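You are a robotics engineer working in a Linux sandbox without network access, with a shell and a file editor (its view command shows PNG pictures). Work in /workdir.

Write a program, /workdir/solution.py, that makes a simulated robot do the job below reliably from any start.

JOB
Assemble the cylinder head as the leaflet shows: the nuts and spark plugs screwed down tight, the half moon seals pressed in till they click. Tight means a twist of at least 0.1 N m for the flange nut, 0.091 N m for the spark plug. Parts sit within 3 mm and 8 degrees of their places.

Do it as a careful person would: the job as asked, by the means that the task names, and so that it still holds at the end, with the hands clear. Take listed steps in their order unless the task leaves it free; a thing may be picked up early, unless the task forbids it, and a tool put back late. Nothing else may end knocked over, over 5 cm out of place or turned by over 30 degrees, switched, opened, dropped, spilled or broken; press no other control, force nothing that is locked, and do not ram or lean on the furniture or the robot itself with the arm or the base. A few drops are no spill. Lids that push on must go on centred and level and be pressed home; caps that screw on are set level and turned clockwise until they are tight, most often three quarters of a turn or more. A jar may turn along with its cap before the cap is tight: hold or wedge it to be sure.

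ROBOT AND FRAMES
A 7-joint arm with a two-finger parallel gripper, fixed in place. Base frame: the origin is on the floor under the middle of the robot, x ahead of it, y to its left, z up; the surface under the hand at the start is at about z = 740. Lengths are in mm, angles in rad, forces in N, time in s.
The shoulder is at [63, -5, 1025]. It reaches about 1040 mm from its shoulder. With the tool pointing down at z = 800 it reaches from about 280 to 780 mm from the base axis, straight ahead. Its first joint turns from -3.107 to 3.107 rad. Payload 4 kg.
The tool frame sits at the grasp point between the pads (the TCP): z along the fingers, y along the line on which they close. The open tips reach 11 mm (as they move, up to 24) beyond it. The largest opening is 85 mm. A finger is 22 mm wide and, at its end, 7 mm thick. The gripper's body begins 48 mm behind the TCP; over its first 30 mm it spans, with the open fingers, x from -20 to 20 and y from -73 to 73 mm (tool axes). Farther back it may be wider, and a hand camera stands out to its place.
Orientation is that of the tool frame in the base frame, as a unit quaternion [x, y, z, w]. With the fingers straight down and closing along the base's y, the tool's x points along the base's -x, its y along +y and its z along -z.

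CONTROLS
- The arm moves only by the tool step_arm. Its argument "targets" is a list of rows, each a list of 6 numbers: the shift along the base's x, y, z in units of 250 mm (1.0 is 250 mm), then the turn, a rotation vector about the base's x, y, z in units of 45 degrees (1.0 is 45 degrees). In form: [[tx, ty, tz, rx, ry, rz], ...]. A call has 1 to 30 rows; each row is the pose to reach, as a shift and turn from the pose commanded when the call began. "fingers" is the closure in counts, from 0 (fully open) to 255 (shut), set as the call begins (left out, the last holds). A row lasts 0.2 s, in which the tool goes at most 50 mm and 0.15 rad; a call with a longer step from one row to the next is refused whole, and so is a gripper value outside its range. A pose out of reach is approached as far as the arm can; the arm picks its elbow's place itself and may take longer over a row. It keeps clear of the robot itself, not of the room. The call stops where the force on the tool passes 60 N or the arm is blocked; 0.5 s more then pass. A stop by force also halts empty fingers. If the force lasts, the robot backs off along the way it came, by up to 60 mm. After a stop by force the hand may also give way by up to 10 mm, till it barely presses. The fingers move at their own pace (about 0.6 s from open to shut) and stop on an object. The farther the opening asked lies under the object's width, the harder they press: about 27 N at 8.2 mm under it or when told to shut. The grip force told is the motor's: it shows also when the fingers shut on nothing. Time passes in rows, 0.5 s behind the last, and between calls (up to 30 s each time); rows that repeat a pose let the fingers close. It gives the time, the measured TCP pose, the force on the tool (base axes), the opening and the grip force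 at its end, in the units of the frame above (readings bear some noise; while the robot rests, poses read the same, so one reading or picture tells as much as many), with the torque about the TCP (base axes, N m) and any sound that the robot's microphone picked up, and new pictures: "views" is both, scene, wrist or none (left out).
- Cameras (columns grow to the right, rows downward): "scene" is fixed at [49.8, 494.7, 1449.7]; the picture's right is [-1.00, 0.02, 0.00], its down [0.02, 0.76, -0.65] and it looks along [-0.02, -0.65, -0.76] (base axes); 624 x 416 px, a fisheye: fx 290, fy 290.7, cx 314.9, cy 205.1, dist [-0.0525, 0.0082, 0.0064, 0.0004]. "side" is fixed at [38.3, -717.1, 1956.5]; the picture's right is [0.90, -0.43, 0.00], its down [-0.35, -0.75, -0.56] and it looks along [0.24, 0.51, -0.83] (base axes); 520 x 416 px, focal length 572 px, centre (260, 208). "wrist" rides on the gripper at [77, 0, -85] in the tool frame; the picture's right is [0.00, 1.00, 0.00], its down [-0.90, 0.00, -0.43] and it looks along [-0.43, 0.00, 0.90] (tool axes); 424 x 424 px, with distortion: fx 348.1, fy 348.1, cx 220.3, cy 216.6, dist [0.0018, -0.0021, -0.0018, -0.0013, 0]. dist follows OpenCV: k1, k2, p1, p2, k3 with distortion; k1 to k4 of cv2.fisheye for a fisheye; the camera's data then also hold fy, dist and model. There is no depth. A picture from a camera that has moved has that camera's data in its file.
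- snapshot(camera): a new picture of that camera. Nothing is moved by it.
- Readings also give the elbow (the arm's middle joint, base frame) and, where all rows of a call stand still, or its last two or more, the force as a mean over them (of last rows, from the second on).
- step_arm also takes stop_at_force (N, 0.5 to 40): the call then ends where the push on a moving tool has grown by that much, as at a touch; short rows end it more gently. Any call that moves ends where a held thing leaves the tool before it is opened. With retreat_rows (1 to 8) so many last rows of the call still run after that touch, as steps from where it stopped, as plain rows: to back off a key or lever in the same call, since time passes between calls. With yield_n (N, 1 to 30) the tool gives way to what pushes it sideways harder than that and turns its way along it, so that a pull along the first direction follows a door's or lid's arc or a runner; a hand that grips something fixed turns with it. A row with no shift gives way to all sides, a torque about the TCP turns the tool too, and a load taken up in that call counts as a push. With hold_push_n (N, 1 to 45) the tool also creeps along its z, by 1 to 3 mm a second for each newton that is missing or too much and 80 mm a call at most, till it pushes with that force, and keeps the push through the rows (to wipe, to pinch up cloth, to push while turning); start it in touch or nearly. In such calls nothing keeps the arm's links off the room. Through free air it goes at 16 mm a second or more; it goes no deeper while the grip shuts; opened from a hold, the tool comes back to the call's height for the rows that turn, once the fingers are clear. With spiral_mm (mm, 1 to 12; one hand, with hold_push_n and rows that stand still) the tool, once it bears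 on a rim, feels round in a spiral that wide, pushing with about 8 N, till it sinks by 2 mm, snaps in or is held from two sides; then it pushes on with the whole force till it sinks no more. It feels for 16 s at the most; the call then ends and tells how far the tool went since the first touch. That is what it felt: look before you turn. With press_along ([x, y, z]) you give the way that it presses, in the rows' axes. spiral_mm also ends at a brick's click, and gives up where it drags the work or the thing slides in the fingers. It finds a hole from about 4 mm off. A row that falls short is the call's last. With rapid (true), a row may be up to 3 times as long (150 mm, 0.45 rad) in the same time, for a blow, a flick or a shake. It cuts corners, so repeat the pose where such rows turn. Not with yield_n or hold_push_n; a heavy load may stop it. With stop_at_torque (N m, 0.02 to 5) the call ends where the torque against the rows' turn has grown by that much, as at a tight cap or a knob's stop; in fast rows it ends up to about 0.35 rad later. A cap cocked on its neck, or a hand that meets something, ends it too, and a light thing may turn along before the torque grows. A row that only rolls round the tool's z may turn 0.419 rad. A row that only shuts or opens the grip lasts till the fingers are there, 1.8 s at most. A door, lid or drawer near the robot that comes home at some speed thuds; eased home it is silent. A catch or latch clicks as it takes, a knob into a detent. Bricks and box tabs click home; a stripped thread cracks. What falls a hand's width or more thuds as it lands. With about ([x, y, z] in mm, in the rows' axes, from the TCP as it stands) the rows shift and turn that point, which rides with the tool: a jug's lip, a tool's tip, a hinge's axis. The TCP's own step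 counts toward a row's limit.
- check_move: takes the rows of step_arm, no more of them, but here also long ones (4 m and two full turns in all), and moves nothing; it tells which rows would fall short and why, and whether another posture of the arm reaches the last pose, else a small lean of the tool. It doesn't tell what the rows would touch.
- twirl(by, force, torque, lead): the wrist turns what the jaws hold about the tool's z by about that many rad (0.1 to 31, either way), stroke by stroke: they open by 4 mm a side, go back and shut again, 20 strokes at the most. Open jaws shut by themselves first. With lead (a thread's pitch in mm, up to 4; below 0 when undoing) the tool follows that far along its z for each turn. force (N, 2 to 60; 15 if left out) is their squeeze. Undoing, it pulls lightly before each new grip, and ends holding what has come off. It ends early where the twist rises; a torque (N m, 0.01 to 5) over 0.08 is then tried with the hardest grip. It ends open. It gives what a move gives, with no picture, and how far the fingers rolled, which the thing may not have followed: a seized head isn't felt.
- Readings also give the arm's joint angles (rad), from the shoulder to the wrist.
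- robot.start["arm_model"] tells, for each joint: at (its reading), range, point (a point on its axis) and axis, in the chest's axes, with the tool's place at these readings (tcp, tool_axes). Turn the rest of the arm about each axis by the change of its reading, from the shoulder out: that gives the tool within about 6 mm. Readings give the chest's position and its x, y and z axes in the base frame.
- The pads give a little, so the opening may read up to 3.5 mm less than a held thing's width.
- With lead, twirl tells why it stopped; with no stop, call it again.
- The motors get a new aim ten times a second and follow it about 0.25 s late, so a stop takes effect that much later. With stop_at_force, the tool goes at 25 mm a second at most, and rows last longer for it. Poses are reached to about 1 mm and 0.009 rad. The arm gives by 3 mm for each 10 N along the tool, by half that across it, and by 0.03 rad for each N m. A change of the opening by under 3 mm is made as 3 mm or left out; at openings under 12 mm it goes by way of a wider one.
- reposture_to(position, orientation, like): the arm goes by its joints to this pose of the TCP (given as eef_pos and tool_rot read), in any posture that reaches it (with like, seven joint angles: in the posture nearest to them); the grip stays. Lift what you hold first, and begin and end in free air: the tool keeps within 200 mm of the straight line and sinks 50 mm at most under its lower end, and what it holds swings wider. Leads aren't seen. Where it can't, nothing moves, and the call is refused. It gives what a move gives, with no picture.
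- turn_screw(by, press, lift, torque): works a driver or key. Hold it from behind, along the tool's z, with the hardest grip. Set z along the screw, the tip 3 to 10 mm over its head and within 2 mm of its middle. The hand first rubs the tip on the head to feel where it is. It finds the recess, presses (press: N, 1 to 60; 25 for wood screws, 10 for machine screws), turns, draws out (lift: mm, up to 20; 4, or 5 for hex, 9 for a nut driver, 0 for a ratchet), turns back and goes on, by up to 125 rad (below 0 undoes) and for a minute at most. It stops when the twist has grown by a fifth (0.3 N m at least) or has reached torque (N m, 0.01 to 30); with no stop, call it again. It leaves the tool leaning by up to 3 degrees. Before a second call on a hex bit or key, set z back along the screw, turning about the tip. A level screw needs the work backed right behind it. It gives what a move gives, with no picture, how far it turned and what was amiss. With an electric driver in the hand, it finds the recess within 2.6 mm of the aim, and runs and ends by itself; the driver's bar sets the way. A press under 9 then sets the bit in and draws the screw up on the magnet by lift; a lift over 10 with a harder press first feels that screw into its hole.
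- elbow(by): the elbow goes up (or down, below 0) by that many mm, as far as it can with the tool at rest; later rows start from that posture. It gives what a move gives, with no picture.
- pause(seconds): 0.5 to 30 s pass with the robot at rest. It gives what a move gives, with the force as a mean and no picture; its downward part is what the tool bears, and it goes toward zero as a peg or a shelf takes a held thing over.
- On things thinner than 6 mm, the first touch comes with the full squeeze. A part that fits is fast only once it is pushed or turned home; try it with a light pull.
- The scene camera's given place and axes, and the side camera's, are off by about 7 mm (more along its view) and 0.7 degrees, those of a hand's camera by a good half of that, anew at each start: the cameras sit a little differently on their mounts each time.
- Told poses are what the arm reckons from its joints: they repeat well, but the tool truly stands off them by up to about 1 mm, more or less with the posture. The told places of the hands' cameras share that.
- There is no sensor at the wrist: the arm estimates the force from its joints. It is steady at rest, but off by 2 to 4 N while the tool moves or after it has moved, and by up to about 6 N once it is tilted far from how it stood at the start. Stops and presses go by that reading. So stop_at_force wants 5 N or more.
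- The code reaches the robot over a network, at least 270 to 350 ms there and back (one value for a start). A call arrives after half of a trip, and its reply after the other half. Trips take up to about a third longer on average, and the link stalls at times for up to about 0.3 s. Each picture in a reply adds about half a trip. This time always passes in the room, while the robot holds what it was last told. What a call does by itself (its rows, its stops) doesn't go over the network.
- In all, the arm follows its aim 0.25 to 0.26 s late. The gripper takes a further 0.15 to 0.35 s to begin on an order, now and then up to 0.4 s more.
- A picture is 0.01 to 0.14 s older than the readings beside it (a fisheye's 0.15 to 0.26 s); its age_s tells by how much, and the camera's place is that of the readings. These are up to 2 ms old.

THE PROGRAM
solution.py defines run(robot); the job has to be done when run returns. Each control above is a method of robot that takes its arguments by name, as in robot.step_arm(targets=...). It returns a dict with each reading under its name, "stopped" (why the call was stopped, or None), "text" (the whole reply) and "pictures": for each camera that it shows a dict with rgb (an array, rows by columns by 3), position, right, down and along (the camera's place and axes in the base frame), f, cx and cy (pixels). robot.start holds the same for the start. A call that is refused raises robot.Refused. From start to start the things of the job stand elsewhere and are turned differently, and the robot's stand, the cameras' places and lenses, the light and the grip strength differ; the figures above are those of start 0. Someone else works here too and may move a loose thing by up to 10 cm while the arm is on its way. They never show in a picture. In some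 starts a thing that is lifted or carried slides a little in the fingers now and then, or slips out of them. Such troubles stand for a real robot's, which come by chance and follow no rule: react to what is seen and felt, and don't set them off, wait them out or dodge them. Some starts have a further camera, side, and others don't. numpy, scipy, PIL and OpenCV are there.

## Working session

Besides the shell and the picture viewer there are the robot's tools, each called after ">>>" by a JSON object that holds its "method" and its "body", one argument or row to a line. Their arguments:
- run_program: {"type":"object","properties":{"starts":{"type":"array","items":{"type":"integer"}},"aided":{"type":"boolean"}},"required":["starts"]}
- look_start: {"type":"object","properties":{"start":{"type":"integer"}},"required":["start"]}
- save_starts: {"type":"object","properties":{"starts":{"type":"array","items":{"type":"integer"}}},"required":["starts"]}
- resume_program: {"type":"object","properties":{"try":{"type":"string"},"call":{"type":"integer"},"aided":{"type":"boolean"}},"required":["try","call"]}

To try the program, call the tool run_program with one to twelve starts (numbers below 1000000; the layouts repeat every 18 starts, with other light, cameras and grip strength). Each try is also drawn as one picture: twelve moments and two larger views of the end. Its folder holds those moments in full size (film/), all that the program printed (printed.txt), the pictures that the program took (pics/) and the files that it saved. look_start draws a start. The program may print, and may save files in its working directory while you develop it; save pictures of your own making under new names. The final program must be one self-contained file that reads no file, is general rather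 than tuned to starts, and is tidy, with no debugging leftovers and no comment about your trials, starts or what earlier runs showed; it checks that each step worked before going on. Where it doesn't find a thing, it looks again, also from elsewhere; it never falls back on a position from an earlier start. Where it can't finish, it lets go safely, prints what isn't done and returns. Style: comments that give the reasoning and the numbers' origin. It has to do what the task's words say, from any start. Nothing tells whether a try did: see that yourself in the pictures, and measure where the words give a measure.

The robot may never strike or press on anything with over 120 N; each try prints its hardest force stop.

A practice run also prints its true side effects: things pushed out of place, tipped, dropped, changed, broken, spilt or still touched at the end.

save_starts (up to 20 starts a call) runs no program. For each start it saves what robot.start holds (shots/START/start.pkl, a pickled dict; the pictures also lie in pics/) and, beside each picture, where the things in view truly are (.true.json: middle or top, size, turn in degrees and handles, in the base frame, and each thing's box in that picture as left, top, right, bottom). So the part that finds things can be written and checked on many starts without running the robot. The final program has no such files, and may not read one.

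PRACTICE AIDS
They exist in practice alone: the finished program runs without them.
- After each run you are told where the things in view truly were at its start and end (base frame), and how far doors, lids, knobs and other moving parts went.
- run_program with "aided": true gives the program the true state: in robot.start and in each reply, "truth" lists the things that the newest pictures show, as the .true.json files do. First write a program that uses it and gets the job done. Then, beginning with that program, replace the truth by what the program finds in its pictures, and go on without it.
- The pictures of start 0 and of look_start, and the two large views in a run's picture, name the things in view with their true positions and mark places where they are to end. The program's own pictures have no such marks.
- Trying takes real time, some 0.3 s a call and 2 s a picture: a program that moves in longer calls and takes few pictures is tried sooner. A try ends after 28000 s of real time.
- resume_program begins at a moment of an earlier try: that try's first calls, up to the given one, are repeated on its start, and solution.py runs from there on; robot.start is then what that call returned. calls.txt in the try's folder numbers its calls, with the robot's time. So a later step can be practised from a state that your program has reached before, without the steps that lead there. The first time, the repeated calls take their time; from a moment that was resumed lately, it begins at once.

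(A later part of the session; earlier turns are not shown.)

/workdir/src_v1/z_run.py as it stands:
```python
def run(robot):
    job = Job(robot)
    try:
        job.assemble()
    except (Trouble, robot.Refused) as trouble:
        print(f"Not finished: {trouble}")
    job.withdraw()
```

```bash
cd /workdir && cat src/e_scene.py
```

```text
# ---------------------------------------------------------------- the bench

class Thing:
    """A shape at a pose; merit (0 to 1) tells how well the pictures bore it out."""

    def __init__(self, shape, T, merit=1.0):
        self.shape, self.T, self.merit = shape, T, merit
        self.checked = False        # whether it has been looked at from close by

    @property
    def at(self):
        return self.T[:3, 3]

    @property
    def solid(self):
        return self.shape.body, self.T


def solids(things):
    return [thing.solid for thing in things]


def overlap(thing, others):
    """How deep a thing reaches into any of the others."""
    depth = 0
    for other in others:
        if norm(other.at - thing.at) < other.shape.body.radius + thing.shape.body.radius:
            for a, b in ((thing, other), (other, thing)):
                inner = np.vstack([b.shape.body.points, b.shape.body.points / 2])
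                depth = max(depth, -a.shape.body.gap(apply(inv(a.T) @ b.T, inner if b.shape in FILL else b.shape.body.points)).min())
    return depth


def grid(centre, radius, step, heights):
    """Spots within a radius round the centre, at each height."""
    t = np.arange(-(radius // step), radius // step + 1) * step
    return np.array([(centre[0] + x, centre[1] + y, z) for x in t for y in t for z in heights
                     if np.hypot(x, y) <= radius])


def best_views(views, p, count, blockers=()):
    """The nearest views that show the point."""
    seeing = [view for view in views if view.shows(np.array([p]), blockers, 8)[0]]
    return sorted(seeing, key=lambda view: norm(view.T[:3, 3] - p))[:count]


class Plan:
    """The survey's pictures as one map of the bench from above, in cells of 4 mm."""

    CELL, CORNER, SIZE = 4.0, np.array([-500.0, -1100.0]), (400, 550)

    def __init__(self, views):
        self.views = views
        self.cells = np.moveaxis(np.indices(self.SIZE), 0, -1) * self.CELL + self.CORNER
        wood = cv2.morphologyEx((self.layer("wood", TABLE) > 0.7).astype(np.uint8), cv2.MORPH_OPEN, np.ones((3, 3)))
        _, labels, stats, _ = cv2.connectedComponentsWithStats(wood)
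        big = 1 + np.flatnonzero(stats[1:, cv2.CC_STAT_AREA] >= 0.2 * stats[1:, cv2.CC_STAT_AREA].max(initial=0))
        if not len(big):
            raise Trouble("the bench is not in sight")
        self.edges = ConvexHull(self.cells[np.isin(labels, big)]).equations      # a bench top is convex

    def bare(self):
        """The share of bare wood in the 100 mm round each cell."""
        return cv2.blur(np.nan_to_num(self.layer("wood", TABLE)), (25, 25))

    def layer(self, colour, z):
        """The share of the views in which each cell, taken at height z, has the colour (nan where none shows it)."""
        total, count = np.zeros(self.SIZE), np.zeros(self.SIZE)
        for view in self.views:
            uv = view.project(np.dstack([self.cells, np.full(self.SIZE, z)])).astype(np.float32)
            free = cv2.remap(1 - grow(view.silhouette([(view.fingers, view.tool)]), 8), uv, None, cv2.INTER_NEAREST)
            total += free * cv2.remap(view.colours[colour], uv, None, cv2.INTER_LINEAR)
            count += free
        return total / np.where(count, count, np.nan)

    def inside(self, P):
        """How far each point lies within the bench's edge."""
        return -(P[..., :2] @ self.edges[:, :2].T + self.edges[:, 2]).max(-1)

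    @functools.lru_cache(maxsize=32)
    def inside_picture(self, view):
        """The same for the ground at each pixel of a picture."""
        pixels = np.moveaxis(np.indices(view.rgb.shape[:2])[::-1, ::4, ::4], 0, -1) + 1.5
        return cv2.resize(self.inside(view.ground(pixels, TABLE)).astype(np.float32), tuple(view.size))

    def rectangles(self, length, width, z, count, taken=()):
        """The poses of the grey patches on the bench, taken at height z, that are most like such a rectangle."""
        grey = np.nan_to_num(self.layer("grey", z) - 0.5) * (self.inside(self.cells) > 0)
        for body, T in taken:
            spots = apply(inv(T), np.dstack([self.cells, np.full(self.SIZE, TABLE + 10)]).reshape(-1, 3))
            grey[body.gap(spots).reshape(self.SIZE) < 10] = -0.5
        yaws = np.arange(36) * np.pi / 36
        n = int((np.hypot(length, width) / 2 + 30) / self.CELL)
        x, y = (np.indices((2 * n + 1,) * 2) - n) * self.CELL
        scores = []
        for yaw in yaws:
            out = np.maximum(abs(x * np.cos(yaw) + y * np.sin(yaw)) - length / 2,
                             abs(y * np.cos(yaw) - x * np.sin(yaw)) - width / 2)
            core, halo = out < 0, (out > 5) & (out < 30)
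            scores.append(cv2.filter2D(grey, -1, core / core.sum() - 0.5 * halo / halo.sum(),
                                       borderType=cv2.BORDER_CONSTANT))
        best, turn_of = np.max(scores, 0), np.argmax(scores, 0)
        for _ in range(count):
            cell = np.unravel_index(best.argmax(), self.SIZE)
            yield pose((*self.cells[cell], TABLE), rot(Z * yaws[turn_of[cell]]))
            best[norm(self.cells - self.cells[cell], axis=2) < 70] = -1


def locate(shape, views, guesses, radius, swing, slack, spread=STANDING, blockers=()):
    """The best fit of a big thing near any of the guessed poses, within a radius and a swing either way."""
    fits = []
    for T in guesses:
        near = [view for view in views if view.shows(apply(T, shape.sharp[::5, :3]), blockers).mean() > 0.15]
        if near:
            step = 2 * slack / shape.body.radius
            turns = [rot(Z * yaw) @ T[:3, :3] for yaw in np.arange(-(swing // step), swing // step + 1) * step]
            spots = grid(T[:3, 3], radius, 1.5 * slack, [apply(T, shape.body.points)[:, 2].min()])
            _, T = max(search(shape, near, turns, spots, slack, blockers), key=lambda found: found[0])
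            fits.append(Fit(shape, T, near, spread, (8, 6, 4, 3, 2, 2), blockers))
    return max(fits, key=lambda fit: fit.match * min(fit.seen, 100), default=None)


HALF_TURN = turn(Z * np.pi)


def find_head(plan):
    """The head's pose, or None. From above it is a grey patch whose middle lies 23.5 mm off the camshaft."""
    guesses = [T @ side @ pose(Y * 23.5) for T in plan.rectangles(316, 150, TABLE + 70, 3)
               for side in (np.eye(4), HALF_TURN)]
    fit = locate(HEAD, plan.views, guesses, 30, 0.15, 4)
    return fit.T if fit and fit.match > 0.45 else None


def calibrate(head, views):
    """Solves for the head's pose and the camera's mount together, and returns the fit. The head has parallel
    edges 6 to 8 mm apart, to which a fit can lock on wrongly, so it is begun from nine different mounts."""
    mount, tries = views[0].mount, []
    for offset in grid((0, 0), 6, 4, [0]):
        mount.T, T = mount.told @ pose(offset), head
        for reach in [(10, 6, 4, 2)] * 3 + [(3, 2, 2)]:
            fit = Fit(HEAD, levelled(T, TABLE), views, STANDING, reach, calibrate=True)
            T = fit.T
        tries.append((fit, mount.T))
    fit, mount.T = max(tries, key=lambda found: found[0].match)
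    return fit


SMALL = {"grey": (TAPPET, CAP, PLUG, SEAL), "brass": (NUT,)}    # the parts that a blob of each colour may be
FILL = {TAPPET: 0.5, CAP: 0.5, PLUG: 0.3, SEAL: 0.8, NUT: 0.6}  # metal mirrors the wood, except where it faces up
BOARDS = (PLUG_BOARD, CAM_BOARD)
# A part's merit is the share of its edges that were found, times how well its colour matched.
CLEAR = 0.45                    # a part in plain view reaches this
SURE = 0.28                     # the least at which a part counts as seen
CREDIBLE = 0.2                  # the least that is worth a close look before the whole bench is searched


def in_the_way(blockers, views, centre, radius):
    """Those blockers that hide anything near the centre in one of the views."""
    P = centre + box(*[(-radius, 0, radius)] * 2, (0, radius))
    return [(body, T) for body, T in blockers
            if any(body.hides(apply(inv(T), P), apply(inv(T), view.T[:3, 3])).any() for view in views)]


class Scene:
    """What is known to be on the bench."""

    def __init__(self, plan, head):
        self.plan, self.head = plan, head
        self.furniture, self.loose = [], []
        self.fitted = []            # (shape, pose in the head's frame)
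        self.losses = []            # places where parts have gone astray
        self.refuted = []           # places where a close look found nothing to take

    def assembly(self):
        return [self.head] + [Thing(shape, self.head.T @ T) for shape, T in self.fitted]

    def things(self, but=()):
        return [thing for thing in self.assembly() + self.furniture + self.loose if thing not in but]

    def take_stock(self, views):
        """Finds the leaflet, which faces the head, and the parts with their boards."""
        guesses = [T if (T[:3, 3] - self.head.at) @ T[:3, 1] > 0 else T @ HALF_TURN
                   for T in self.plan.rectangles(420, 190, TABLE + 3, 2, solids(self.things()))]
        leaflet = locate(LEAFLET, self.plan.views, [T @ pose(Y * -95) for T in guesses], 70, 0.2, 4,
                         blockers=solids(self.things()))
        if leaflet and leaflet.match > 0.4:
            self.furniture.append(Thing(LEAFLET, leaflet.T, leaflet.match))
        self.find_camshaft(self.plan.views)
        self.find_boards(self.plan.views)
        self.scan(views)
        self.find_boards(views)

    def find_camshaft(self, views):
        plan = self.plan if views is self.plan.views else Plan(views)
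        guesses = [shifted(T, Z * 41) for T in plan.rectangles(240, 22, TABLE + 43, 3, solids(self.things()))]
        fit = locate(CAMSHAFT, views, guesses, 20, 0.1, 2, LEVEL, solids(self.things()))
        if not fit or fit.match < 0.45:
            # Off its saddles it lies on its gear and one end, which tilts it by 9 degrees.
            guesses = [shifted(T, Z * drop) @ turn(Y * tilt) for T in guesses for drop in (-12, -3) for tilt in (-0.16, 0.16)]
            fit = locate(CAMSHAFT, views, guesses, 30, 0.15, 2.5, TUMBLED, solids(self.things()))
        if fit and fit.match > 0.36:
            self.loose.append(Thing(CAMSHAFT, fit.T, fit.match))
            return self.loose[-1]

    def find_boards(self, views):
        """Adds the boards that are not known yet, by the parts in their holders, which lie along a board's x.
        The camshaft is at its board's origin, 41 mm up; the plugs stand 70 mm apart, 110 mm from theirs."""
        shafts = [thing for thing in self.loose if thing.shape is CAMSHAFT and abs(thing.at[2] - TABLE - 41) < 6]
        plugs = [thing for thing in self.loose if thing.shape is PLUG and thing.T[2, 2] > 0.9]
        clues = [(CAM_BOARD, shaft.at, shaft.T[:3, 0], 0) for shaft in shafts]
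        clues += [(PLUG_BOARD, (a.at + b.at) / 2, a.at - b.at, 110) for a, b in itertools.combinations(plugs, 2)
                  if abs(norm(a.at - b.at) - 70) < 10]
        for shape, at, along, offset in clues:
            if all(thing.shape is not shape for thing in self.furniture):
                T = pose((*at[:2], TABLE), rot(Z * np.arctan2(along[1], along[0])))
                fit = locate(shape, views, [T @ side @ pose(Y * offset) for side in (np.eye(4), HALF_TURN)], 6, 0.04, 1.5,
                             blockers=solids(self.things()))
                if fit and fit.seen > 40:
                    self.furniture.append(Thing(shape, fit.T, fit.match))

    def supports(self, at, radius):
        """The heights on which a part within a radius of this point may lie: the bench, or a board (9 mm)."""
        depths = []
        for board in self.furniture:
            if board.shape in BOARDS:
                slab, p = board.shape.body.pieces[0][:, :2], apply(inv(board.T), at)[:2]
                depths.append(min(*(p - slab.min(0)), *(slab.max(0) - p)))
        depth = max(depths, default=-np.inf)
        return [TABLE] * int(depth < radius) + [TABLE + 9] * int(depth > -radius or len(depths) < 2)

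    def open_ground(self, view, but=()):
        """The pixels that neither the fingers nor a known thing cover."""
        known = [thing for thing in self.things(but) if thing.shape not in BOARDS]
        return (grow(view.silhouette(solids(known)), 4) | grow(view.silhouette([(view.fingers, view.tool)]), 6)) == 0

    def blobs(self, view):
        """The patches in a picture that could be a part and that no known thing explains: (size, colour, pixel)."""
        free, inside = self.open_ground(view), self.plan.inside_picture(view)
        square = np.ones((3, 3), np.uint8)
        # The floor is grey too, so grey only counts well within the bench's edge.
        masks = {colour: cv2.morphologyEx(cv2.morphologyEx(
            ((view.colours[colour] > 0.5) & free & (inside > margin)).astype(np.uint8),
            cv2.MORPH_CLOSE, square), cv2.MORPH_OPEN, square) for colour, margin in (("grey", 9), ("brass", -15))}
        # What joins on to something long or red, or runs out of the picture, is not one of the parts.
        red = view.colours["red"] & free
        _, groups, spans, _ = cv2.connectedComponentsWithStats(grow(masks["grey"] | masks["brass"] | red, 2))
        for colour, mask in masks.items():
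            _, labels, stats, centres = cv2.connectedComponentsWithStats(mask)
            for i in range(1, len(stats)):
                at = view.ground(centres[i], TABLE + 15)
                scale, area, group = view.scale(at), stats[i, cv2.CC_STAT_AREA], groups[labels == i][0]
                corner, span = spans[group, :2], spans[group, 2:4]
                if (area > 30 * scale ** 2 and span.max() < 170 * scale and red[groups == group].sum() < 25 * scale ** 2
                        and corner.min() > 0 and (corner + span < view.size).all() and norm(at - self.head.at) < 750):
                    yield area, colour, centres[i]

    def judge(self, shape, T, views, spread, blockers, ground, reach=(4, 3, 2, 2)):
        """A part fitted from the pose T. Its merit is the share of its edges that were found, cut down where its
        silhouette lacks its colour, where that colour goes on beyond it (over each view's open ground), and where
        it would reach into the assembly."""
        fit = Fit(shape, T, views, spread, reach, blockers)
        area, inside, around = 1e-6, 1e-6, 0
        for view, free in zip(views, ground):
            mask = view.silhouette([(shape.body, fit.T)])
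            halo = (grow(mask, 5 * view.scale(fit.T[:3, 3])) > grow(mask, 1)) & (self.plan.inside_picture(view) > 5)
            if shape.colour == "grey":      # grey in front of grey tells nothing
                mask = mask * free
            colour = view.colours[shape.colour]
            area, inside, around = area + mask.sum(), inside + (colour * mask).sum(), around + colour[halo & free].sum()
        thing = Thing(shape, fit.T)
        thing.merit = (fit.match * min(1, fit.seen / 30) * min(1, inside / area / FILL.get(shape, 0.5))
                       * inside / (inside + around) * np.clip(1.75 - overlap(thing, self.assembly()) / 4, 0, 1))
        return thing

    def identify(self, shape, views, source, uv):
        """The best fit of a part of that shape to the blob at uv in the source view."""
        at = source.ground(uv, TABLE + 15)
        everything = solids(self.things())
        views = [source] + best_views([view for view in views if view is not source], at, 2, everything[:1])
        blockers = in_the_way(everything, views, at, shape.body.radius)
        slack = 0.3 + shape.body.radius / 20
        found = []
        for tilt, period in shape.rests:
            heights = shape.body.points @ tilt[2]
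            # The blob is mostly the part's top. It lies on the bench or on a board.
            spots = np.vstack([grid(source.ground(uv, z + 0.75 * np.ptp(heights)), 0.5 * shape.body.radius,
                                    1.5 * slack, [z]) for z in self.supports(at, shape.body.radius)])
            turns = [rot(Z * yaw) @ tilt for yaw in np.arange(0, period - 0.01, 2.4 * slack / shape.body.radius)]
            found += sorted(search(shape, views, turns, spots, slack, blockers), key=lambda f: -f[0])[:2]
        found = sorted(found, key=lambda f: -f[0])[:6]
        ground = [self.open_ground(view) for view in views]
        return max((self.judge(shape, T, views, LYING, blockers, ground) for _, T in found),
                   key=lambda thing: thing.merit)

    def scan(self, views):
        """Adds the parts that these pictures show and that are not known yet."""
        new, tried = [], []
        for _, colour, uv, view in sorted(((*blob, view) for view in views for blob in self.blobs(view)),
                                          key=lambda blob: -blob[0]):
            at = view.ground(uv, TABLE + 15)
            if grow(view.silhouette(solids(new)), 3)[int(uv[1]), int(uv[0])] or sum(norm(at - p) < 12 for p in tried) > 1:
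                continue
            tried.append(at)
            best = max((self.identify(shape, views, view, uv) for shape in SMALL[colour]), key=lambda t: t.merit)
            if best.merit > SURE and self.enter(best):
                new.append(best)
        return new

    def enter(self, part):
        """Puts a part on the map, unless a better one takes up its room. True if it did."""
        rivals = [thing for thing in self.loose if overlap(part, [thing]) > 3]
        if any(thing.checked or thing.merit > part.merit for thing in rivals):
            return False
        self.loose = [thing for thing in self.loose if thing not in rivals] + [part]
        return True

    def puzzle_out(self, shape, views, at):
        """The best fit of a part that lies any way up near a point: on the head, or leaning on something."""
        r = shape.body.radius
        blockers = in_the_way(solids(self.things()), views, at, r)
        slack = 1 + r / 30
        axis, spins = shape.spindle
        count = int(4 * np.pi * (r / (2.4 * slack)) ** 2)
        heights = (2 * np.arange(count) + 1) / count - 1
        directions = [rot(Z * 2.4 * k) @ (np.sqrt(1 - h * h), 0, h) for k, h in enumerate(heights)]     # the golden angle
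        # Where the spindle lies across the part, its two ends look alike.
        turns = [align(axis, d) @ rot(axis * 2 * np.pi * k / spins) for d in directions if axis is Z or 0 <= d[2] < 0.8
                 for k in range(spins)]
        spots = grid(at, 8 + min(r / 2, 30), 1.5 * slack, at[2] + np.arange(-3, 4) * max(1.5 * slack, 3))
        found = sorted(search(shape, views, turns, spots, slack, blockers, False), key=lambda f: -f[0])[:25]
        ground = [self.open_ground(view) for view in views]
        return max((self.judge(shape, T, views, TUMBLED, blockers, ground, (8, 5, 3, 2, 2)) for _, T in found),
                   key=lambda thing: thing.merit)

    def review(self, views, part):
        """Brings the bench up to date from close pictures of a part. Returns what lies in its place, if anything.
        The neighbours in full view are taken off the map meanwhile, so that a false one can't mask a true one."""
        def blockers(thing):
            return in_the_way(solids(self.things([thing])), views, thing.at, thing.shape.body.radius)

        for board in self.furniture:
            if board.shape in BOARDS:
                board.T = Fit(board.shape, board.T, views, [1.5, 1.5, 0.1, 1e-4, 1e-4, 0.01], blockers=blockers(board)).T
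        near = [thing for thing in self.loose if thing.shape in FILL and thing is not part and all(
            view.shows(apply(thing.T, thing.shape.body.points), blockers(thing)).mean() > 0.7 for view in views)]
        self.loose = [thing for thing in self.loose if thing not in near + [part]]
        found = self.recognise_camshaft(views, part) if part.shape is CAMSHAFT else self.recognise(views, part)
        if found:
            found.checked = True
            self.loose = [thing for thing in self.loose if overlap(found, [thing]) < 3] + [found]
        else:
            self.refuted.append(part.at)
        for thing in sorted(near, key=lambda thing: -thing.merit):
            seen = self.refit(views, thing)
            if 0.08 < seen.merit < CLEAR:
                seen = self.recognise(views, thing, False) or thing
            if seen.merit > SURE:
                self.enter(seen)
        self.scan(views)
        return found

    def refit(self, views, part):
        """A part, fitted anew from where it was thought to be."""
        blockers = in_the_way(solids(self.things()), views, part.at, part.shape.body.radius)
        return self.judge(part.shape, part.T, views, LYING, blockers, [self.open_ground(view) for view in views], (8, 5, 3, 2, 2))

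    def recognise_camshaft(self, views, part):
        """The camshaft where it was thought to be, or None. Its lobes tell how far it has rolled."""
        blockers = in_the_way(solids(self.things()), views, part.at, CAMSHAFT.body.radius)
        fit = locate(CAMSHAFT, views, [part.T], 10, 0.1, 2, [30, 30, 30, 0.05, 0.05, 0.5], blockers)
        T = fit.T if fit and fit.match > 0.45 else self.puzzle_out(CAMSHAFT, views, part.at).T
        fit = max((Fit(CAMSHAFT, T @ turn(X * roll), views, TUMBLED, (6, 4, 2, 2), blockers) for roll in rad(range(0, 360, 30))),
                  key=lambda fit: fit.match)
        return Thing(CAMSHAFT, fit.T, fit.match) if fit.match > 0.4 else None

    def recognise(self, views, part, thorough=True):
        """The small part that close pictures show where this one was thought to be, or None. Far from where the
        parts belong, and against the head's many edges, only a clear one counts."""
        blockers = in_the_way(solids(self.things()), views, part.at, part.shape.body.radius)
        ground = [self.open_ground(view) for view in views]
        options = [self.refit(views, part)]
        if not self.on_head(part):
            top = views[0].project(part.at + Z * (part.at[2] - part.shape.body.lowest(part.T)) / 2)
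            options += [self.identify(shape, views, views[0], top) for shape in SMALL.get(part.shape.colour, SMALL["grey"])]
        if thorough and (self.on_head(part) or 0.08 < max(thing.merit for thing in options) < CLEAR and not self.stray(part)):
            options.append(self.puzzle_out(part.shape, views, part.at))
        best = max(options, key=lambda thing: thing.merit)
        # Within the fit's own doubt about its tilt, a part that is nearly upright stands level. A seal may rock.
        if angle(best.T[:3, 2], Z) < rad(3 if best.shape is SEAL else 7):
            level = self.judge(best.shape, levelled(best.T, best.at[2]), views, LEVEL, blockers, ground)
            best = level if level.merit > 0.87 * best.merit else best
        # The pictures tell a height to about 2 mm only; the top that the part lies on tells it better.
        gap = min((z - best.shape.body.lowest(best.T) for z in self.supports(best.at, 5)), key=abs)
        if abs(gap) < 3:
            best.T = shifted(best.T, Z * gap)
        return best if best.merit > (CLEAR if self.stray(best) or self.on_head(best) else SURE) else None

    def on_head(self, thing):
        return HEAD.body.gap(apply(inv(self.head.T), [(*thing.at[:2], TABLE + 10)]))[0] < 0

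    def stray(self, thing):
        """By how much a thing is more than 150 mm from the head, the boards and where parts were lost."""
        homes = [self.head] + [thing for thing in self.furniture if thing.shape in BOARDS]
        gaps = [home.shape.body.gap(apply(inv(home.T), [thing.at]))[0] for home in homes]
        return max(0, min(gaps + [norm((thing.at - p)[:2]) - 50 for p in self.losses]) - 150)

    def credit(self, thing, shape):
        """How credible it is that a thing is a part of this shape. A stray thing is more likely a bit of something
        else, and from afar the grey parts can be taken for each other. What lies on the head is in the way, so it
        goes first."""
        doubt = self.stray(thing) / 200 + 0.25 * sum(norm(thing.at - p) < 15 for p in self.refuted)
        if norm((thing.at - SHOULDER)[:2]) > 950:       # out of any reach
            return -np.inf
        if thing.shape is shape:
            return thing.merit - doubt + 0.5 * self.on_head(thing)
        alike = shape in SMALL["grey"] and thing.shape in SMALL["grey"] and not thing.checked and not doubt
        return CREDIBLE + 0.01 / (1 + thing.merit) if alike else -np.inf

    def likeliest(self, shape):
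        best = max(self.loose, key=lambda thing: self.credit(thing, shape), default=None)
        return best if best and self.credit(best, shape) > -np.inf else None

    def seek(self, shape, views):
        """Adds all that is new in these pictures; True if there is a credible new part of that shape."""
        new = [self.find_camshaft(views)] if shape is CAMSHAFT else []
        new += self.scan(views)
        return any(thing and thing.shape is shape and self.credit(thing, shape) > CREDIBLE for thing in new)

    def mark_change(self, shape, head_then, then, now):
        """Compares two like sets of pictures of the head. Where they agree that there are new edges which no known
        thing explains, a part is put on the map, to be looked at more closely."""
        layers = []
        for z in np.arange(8, 140, 6):      # the places where a part's middle could be: 4 to 16 mm over something
            P = np.array(list(itertools.product(range(-210, 211, 5), range(-155, 111, 5), [z])), float)
            height = np.minimum(HEAD.body.gap(P), z)
            layers.append(apply(self.head.T, P[(height > 4) & (height < 16)]))
        P = np.vstack(layers)
        P = P[self.plan.inside(P) > 0]
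        total, count = np.zeros(len(P)), np.zeros(len(P))
        known = solids(self.assembly()[1:] + self.loose)
        for old, new in zip(then, now):
            pixels = np.moveaxis(np.indices(new.rgb.shape[:2])[::-1], 0, -1)
            uv = old.project(apply(head_then @ inv(self.head.T), new.ground(pixels, TABLE + 60))).astype(np.float32)
            before = np.dstack([cv2.remap(grow(edges, 2), uv, None, cv2.INTER_NEAREST, borderValue=255)
                                for edges in np.moveaxis(old.edge_maps, 2, 0).copy()])
            fresh = (new.edge_maps.astype(np.float32) - before).max(2).clip(0) / 255
            fresh *= grow(new.silhouette(known + [(new.fingers, new.tool)]), 4) == 0
            fresh = cv2.GaussianBlur(fresh, (0, 0), min(shape.body.radius / 2, 10) * new.scale(self.head.at + Z * 60))
            seen = np.concatenate([new.shows(part, solids(self.assembly())) for part in np.array_split(P, 10)])
            u, v = new.project(P[seen]).round().astype(int).T
            total[seen] += np.sqrt(fresh[v, u])
            count += seen
        score = total / (count + 0.7)
        mark = Thing(shape, pose(P[score.argmax()]), score.max())
        if mark.merit > SURE:
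            self.loose.append(mark)
        return mark
```

```bash
cd /workdir && cat src/f_plan.py src/z_run.py
```

```text
# ---------------------------------------------------------------- planning

FAR = 40.0                      # gaps wider than this don't matter
HOVER = 45.0                    # the hand comes in along its fingers from this far back
SNUG = 1.2                      # the least room for a finger: the arm is true to about 1 mm

# jaws: the ways to pinch the part, each an axis, the width along it and a point between the pads; the first is
#       the one for fitting, with the finger tips at the height tips
# turns: how many turns about its z leave the part the same
# entry: how far above its seat the part first meets the head
Handling = collections.namedtuple("Handling", "jaws tips turns entry")
HANDLING = {
    TAPPET: Handling([(Y, 28, Z * 0)], 3, 24, 12),
    CAMSHAFT: Handling([(X, 6, Z * 20)], 12, 2, 28),
    CAP: Handling([(Y, 68, Z * 0), (X, 18, Z * 2), (Z, 18, Y * 21)], -6, 2, STUD_TOP - RIM),
    NUT: Handling([(Y, 13, Z * 1)], -2, 6, 8.5),
    SEAL: Handling([(X, 15, Z * 1), (Y, 34.8, Z * 8.2), (Z, 17.4, Z * 0)], -2, 2, 18),
    PLUG: Handling([(Y, 10.6, Z * 10), (Z, 69, Z * 0)], -2, 12, 12.8),
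}
HOLDERS = {board: Body(board.body.pieces[1:]) for board in BOARDS}

# T is the tool's pose for the grip, g the part's pose in the tool frame once it is held; the jaws stand at
# opening before and after; cost ranks the grips.
Grip = collections.namedtuple("Grip", "T g width opening cost")


def variants(shape):
    n = HANDLING[shape].turns
    return [turn(Z * 2 * np.pi * k / n) for k in range(n)]


def tool_at(tips, y, z, width):
    return pose(tips - z * tip_reach(width), np.column_stack([np.cross(y, z), y, z]))


def grips_at(part, T, width, cost, wider=0):
    """The grip with 5 mm of play on each side, and with 3 for tight places; none if the arm can't get there."""
    cost += strain(T)
    wider = 3 if part.shape is NUT else wider        # for its flange
    return [Grip(T, inv(T) @ part.T, width, width + wider + play, cost + extra)
            for play, extra in ((10, 0), (6, 0.8)) if cost < np.inf]


def fitting_grips(part):
    """The grips along the part's own axis. The camshaft's gear can be taken anywhere round its rim."""
    handling = HANDLING[part.shape]
    axis, width, _ = handling.jaws[0]
    upright = tool_at(Z * handling.tips, axis, -Z, width)
    leans = rad(range(-180, 180, 15)) if part.shape is CAMSHAFT else [0]
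    poses = [(part.T @ S @ turn(axis * lean) @ upright, lean) for S in variants(part.shape) for lean in leans]
    return [grip for T, lean in poses if T[2, 2] < -0.6 for grip in grips_at(part, T, width, 3 * abs(lean))]


def leaning_grips(part, askew=np.zeros(3)):
    """Grips on a part as it lies, with the hand leaning about the jaws' axis. A leaning pad reaches down only
    with one corner, so the part is also tried off the pad's middle. With askew (a rotation vector) the hand is
    turned by that much, and the jaws turn the part after it as they shut."""
    shape, grips = part.shape, []
    floor = shape.body.lowest(part.T) + 2.7         # over a nut's flange
    for (axis, width, point), S in itertools.product(HANDLING[shape].jaws, variants(shape)[::1 + (shape is TAPPET)]):
        p = apply(part.T @ S, point)
        turned = Thing(shape, pose(p) @ turn(askew) @ pose(-p) @ part.T)
        y = (turned.T @ S)[:3, :3] @ axis
        if abs(y[2]) > (0.55 if HANDLING[shape].turns < 12 else 0.27):
            continue
        sides = SIDES if axis is Z else [1]         # the variants reverse the other axes
        if axis is Z and S[0, 0] < 1:
            continue
        for side, lean, shift in itertools.product(sides, rad(range(-56, 57, 8)), (-7, -4, 0, 4, 7)):
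            z = rot(y * lean) @ unit(y * y[2] - Z)
            x = np.cross(y, z)
            corner = p[2] + shift * x[2] - 11 * abs(x[2]) - (width / 2 + 10) * abs(y[2])
            deepest = min(7, (corner - floor) / -z[2])
            for depth in np.arange(deepest, 0.5, -3.5):
                cost = 4 / (min(depth, 11 - abs(shift)) + 1) + lean ** 2 + 2 * abs(y[2]) + (axis is Z)
                grips += grips_at(turned, tool_at(p + shift * x + depth * z, side * y, z, width), width, cost,
                                  min(22, 2 * shape.body.radius - width) * norm(askew))
    return grips


def clearance(things, T, width, held=None):
    """The least gap between the hand at T and the bench or the things. held is a Thing in the tool frame."""
    riders = [(fingers(min(85, round(width))), T, 0), (PALM, T, 2)]      # the palm's model is coarse
    if held:
        riders.append((held.shape.body, T @ held.T, 0))
    centres = np.array([thing.at for thing in things]).reshape(-1, 3)
    radii = np.array([thing.shape.body.radius for thing in things])
    least = FAR
    for body, A, spare in riders:
        least, back = min(least, body.lowest(A) - TABLE - spare), inv(A)
        for i in np.flatnonzero(body.gap(apply(back, centres)) - radii - spare < least):
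            other, B = things[i].shape.body, back @ things[i].T
            gap = other.gap(apply(inv(B), body.points)).min()
            if gap < FAR + 20:
                least = min(least, gap - spare, body.gap(apply(B, other.points)).min() - spare)
    return least


def cheapest(options, surcharge):
    """The (cost, option) that is cheapest with its surcharge, which is slow to work out and never below 0."""
    best = np.inf, None
    for cost, option in sorted(options, key=lambda o: o[0]):
        if cost >= best[0]:
            break
        best = min(best, (cost + surcharge(option), option), key=lambda o: o[0])
    return best


def looking(mount, target, distance, yaw, pitch):
    """The tool pose that has the target in the middle of the hand camera's picture."""
    R = heading(yaw, pitch)
    return pose(target - R @ (mount.T[:3, 3] + distance * mount.T[:3, 2]), R)


def azimuth(p):
    return np.arctan2(p[1] - SHOULDER[1], p[0] - SHOULDER[0])


class Planner:
    """Chooses views, grips and ways that the arm can reach and that touch nothing known."""

    def __init__(self, scene, mount):
        self.scene, self.mount = scene, mount
        self.taken = []             # places that turned out not to be free

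    def route(self, arm, T, width, held):
        """Up, across and down, as low as is clear. Nothing overhangs, so only the way across is checked. Longer
        ways pass over the head's height wherever it is, since someone may have moved it."""
        things = self.scene.things()
        hanging = max(25, apply(held.T, held.shape.body.points)[:, 2].max()) if held else 25
        heights = [TABLE + STUD_TOP + hanging + extra for extra in (25, 60, 110, 170, 240)]
        if norm(T[:3, 3] - arm.T[:3, 3]) < 120:
            heights[:0] = [0, max(T[2, 3], arm.T[2, 3]) + 20]
        for over in heights:
            legs = arm.legs(T, over, 30 if held else 44)
            margin = min(18, clearance(things, T, width, held) - 1) if over == 0 else 18
            if all(clearance(things, P, width, held) > margin for P in legs[1]):
                # The arm cuts a corner unless the pose there is repeated.
                return [P for leg in legs for P in leg + leg[-1:]]
        raise Trouble("there is no free way")

    def vantages(self, target, distance, width, held=None, but=(), turn_by=0.0):
        """Two tool poses from which the camera sees the target, with 40 degrees between the lines of sight if it can."""
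        things = self.scene.things()
        blockers = solids(self.scene.things(but))
        P = target + box(*[(-8, 8)] * 2, [6])
        options = []
        for more, yaw, pitch in itertools.product((0, 50, 110), turn_by + rad(range(0, 360, 30)),
                                                  rad([12, 0, -15, -35, -50])):
            T = looking(self.mount, target, distance + more, yaw, pitch)
            if strain(T) < np.inf:
                options.append((strain(T) + more / 60 + 0.5 * abs(pitch), T))

        def hindrance(T):
            eye = (T @ self.mount.T)[:3, 3]
            if clearance(things, T, width, held) < 20:
                return np.inf
            return 5 * np.any([body.hides(apply(inv(B), P), apply(inv(B), eye), 1) for body, B in blockers], 0).mean()

        _, first = cheapest(options, hindrance)
        if first is None:
            raise Trouble("there is nowhere to look from")
        sight = first[:3, :3] @ self.mount.T[:3, 2]
        _, second = cheapest([(cost + 6 * max(0, 0.7 - angle(T[:3, :3] @ self.mount.T[:3, 2], sight)), T)
                              for cost, T in options], hindrance)
        return [first, second]

    def effort(self, T, grip, but=()):
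        """The cost of working the jaws at T and of the way there along the fingers; inf if that won't go."""
        things = self.scene.things(but)
        cost = max(strain(T), strain(backed(T, HOVER)), strain(shifted(T, Z * 25)))
        if cost == np.inf or any(clearance(things, T, width) < SNUG for width in (grip.opening, grip.width)):
            return np.inf
        room = min(clearance(things, backed(T, d), grip.opening) for d in (3.5, 15, 30, HOVER))
        return cost + 0.4 * max(0, 6 - room) if room > SNUG else np.inf

    def placing(self, shape, seat, grip):
        """The cost of the best way to set a part on its seat with this grip, and the seat turned that way."""
        def tool(turned):
            return self.scene.head.T @ turned @ inv(grip.g)

        return cheapest([(0, seat @ S) for S in variants(shape)], lambda turned: self.effort(tool(turned), grip))

    def direct(self, part, seat, usable):
        """The grip with which a part can go straight to its seat, or None. A nut has to be truly in line with the
        hand, which is sure only if it stood level. A plug stands in its hole, so it can be gripped anew there."""
        tilt = angle(part.T[:3, 2], Z)
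        if part.shape is NUT and tilt > 0.05:
            return None
        grips = leaning_grips(part) if part.shape is PLUG and tilt > 0.6 else fitting_grips(part)

        def surcharge(grip):
            cost = self.effort(grip.T, grip, [part])
            # Grips along the part's axis are all alike at the seat.
            return cost + self.placing(part.shape, seat, grip)[0] if cost < np.inf and grip.g[2, 2] > -0.99 else cost

        return cheapest([(grip.cost, grip) for grip in grips if usable(grip)], surcharge)[1]

    def restaging(self, part, usable):
        """The grip for bringing a part to a better place, and more upright if it isn't; None if there is none.
        Square grips are tried first, then ever more askew ones. A nut can be taken at any turn about its axis."""
        if part.shape is CAMSHAFT:
            rounds = [fitting_grips(part)]
        else:
            spin = part.T[:3, 2] if part.shape is NUT else Z
            twists = [spin * a for a in rad([-20, -10, 10, 20] + [-30, 30] * (part.shape is NUT))]
            tilts = [rad(12) * side + twist for side in ring(Z * 0, 1, 6) for twist in (Z * rad(-15), Z * 0, Z * rad(15))]
            rounds = ([grip for askew in turns for grip in leaning_grips(part, askew)] for turns in ([Z * 0], twists, tilts))
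        for grips in rounds:
            _, grip = cheapest([(grip.cost + self.laying(part.shape, grip)[0], grip) for grip in grips if usable(grip)],
                               lambda grip: self.effort(grip.T, grip, [part]))
            if grip:
                return grip
        return None

    @staticmethod
    def laying(shape, grip):
        """The best lean for letting go of a part over a flat top: its cost, the lean and the TCP's height over the top."""
        leans = rad(np.arange(-60.0, 41, 2))
        ups = -np.column_stack([np.sin(leans), 0 * leans, np.cos(leans)])       # the vertical, in tool axes
        height = np.max([spare - (points @ ups.T).min(0) for points, spare in (
            (apply(grip.g, shape.body.points), 0), (fingers(round(grip.width)).points, 2.5), (PALM.points, 8))], 0)
        tilt = np.arccos(np.clip(ups @ grip.g[:3, 2], -1, 1))
        costs = 5 * tilt + 0.15 * (height + ups @ grip.g[:3, 3]) + leans ** 2
        i = costs.argmin()
        return costs[i], leans[i], height[i]

    def free_spots(self):
        """Flat, bare places in easy reach, well away from the bench's edge and from all things: (cost, point)."""
        scene, plan = self.scene, self.scene.plan
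        cells, bare = plan.cells[::6, ::6].reshape(-1, 2), plan.bare[::6, ::6].ravel()
        P = np.c_[cells, np.full(len(cells), TABLE + 12)]
        room = np.min([HOLDERS.get(thing.shape, thing.shape.body).gap(apply(inv(thing.T), P))
                       for thing in scene.things()], 0)
        r, inside, away = norm(cells - SHOULDER[:2], axis=1), plan.inside(cells), norm(P - scene.head.at, axis=1)
        costs = (np.maximum(0, abs(r - 470) - 70) / 60 + np.maximum(0, 110 - inside) / 40
                 + np.maximum(0, 70 - room) / 15 + 2 * (1 - bare) + (away / 300) ** 2)
        spots = []
        for i in np.flatnonzero((room > 35) & (inside > 50) & (bare > 0.55) & (r > 300) & (r < 640) & (away < 520)):
            heights = scene.supports(P[i], 38)
            if len(heights) == 1 and all(norm(cells[i] - p[:2]) > 60 for p in self.taken):
                spots.append((costs[i], np.array([*cells[i], heights[0]])))
        return sorted(spots, key=lambda spot: spot[0])[:25]

    def putting_down(self, shape, grip):
        """The tool pose in which to let go of a held part. If it won't come to stand upright, it is turned so that
        the hand can right it next by leaning sideways, where the arm has most play."""
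        _, lean, height = self.laying(shape, grip)
        options = []
        for (cost, spot), yaw in itertools.product(self.free_spots(), rad(range(0, 360, 30))):
            R = heading(yaw + azimuth(spot), lean)
            T = pose(spot + Z * height - (R @ grip.g[:3, 3]) * [1, 1, 0], R)
            askew = abs(R @ grip.g[:3, 2] @ rot(Z * azimuth(spot))[:, 0])
            options.append((cost + strain(T) + 3 * askew * (R[2] @ grip.g[:3, 2] < 0.8), T))
        things, held = self.scene.things(), Thing(shape, grip.g)
        return cheapest(options, lambda T: self.effort(T, grip) if clearance(things, shifted(T, Z * 6), grip.width, held) > 4
                        else np.inf)[1]


def run(robot):
    job = Job(robot)
    try:
        job.assemble()
        print("The cylinder head is assembled.")
    except (Trouble, Stuck, robot.Refused) as trouble:
        print(f"Not finished: {trouble}. Still to fit: {job.left_to_do()}.")
    finally:
        job.withdraw()
```

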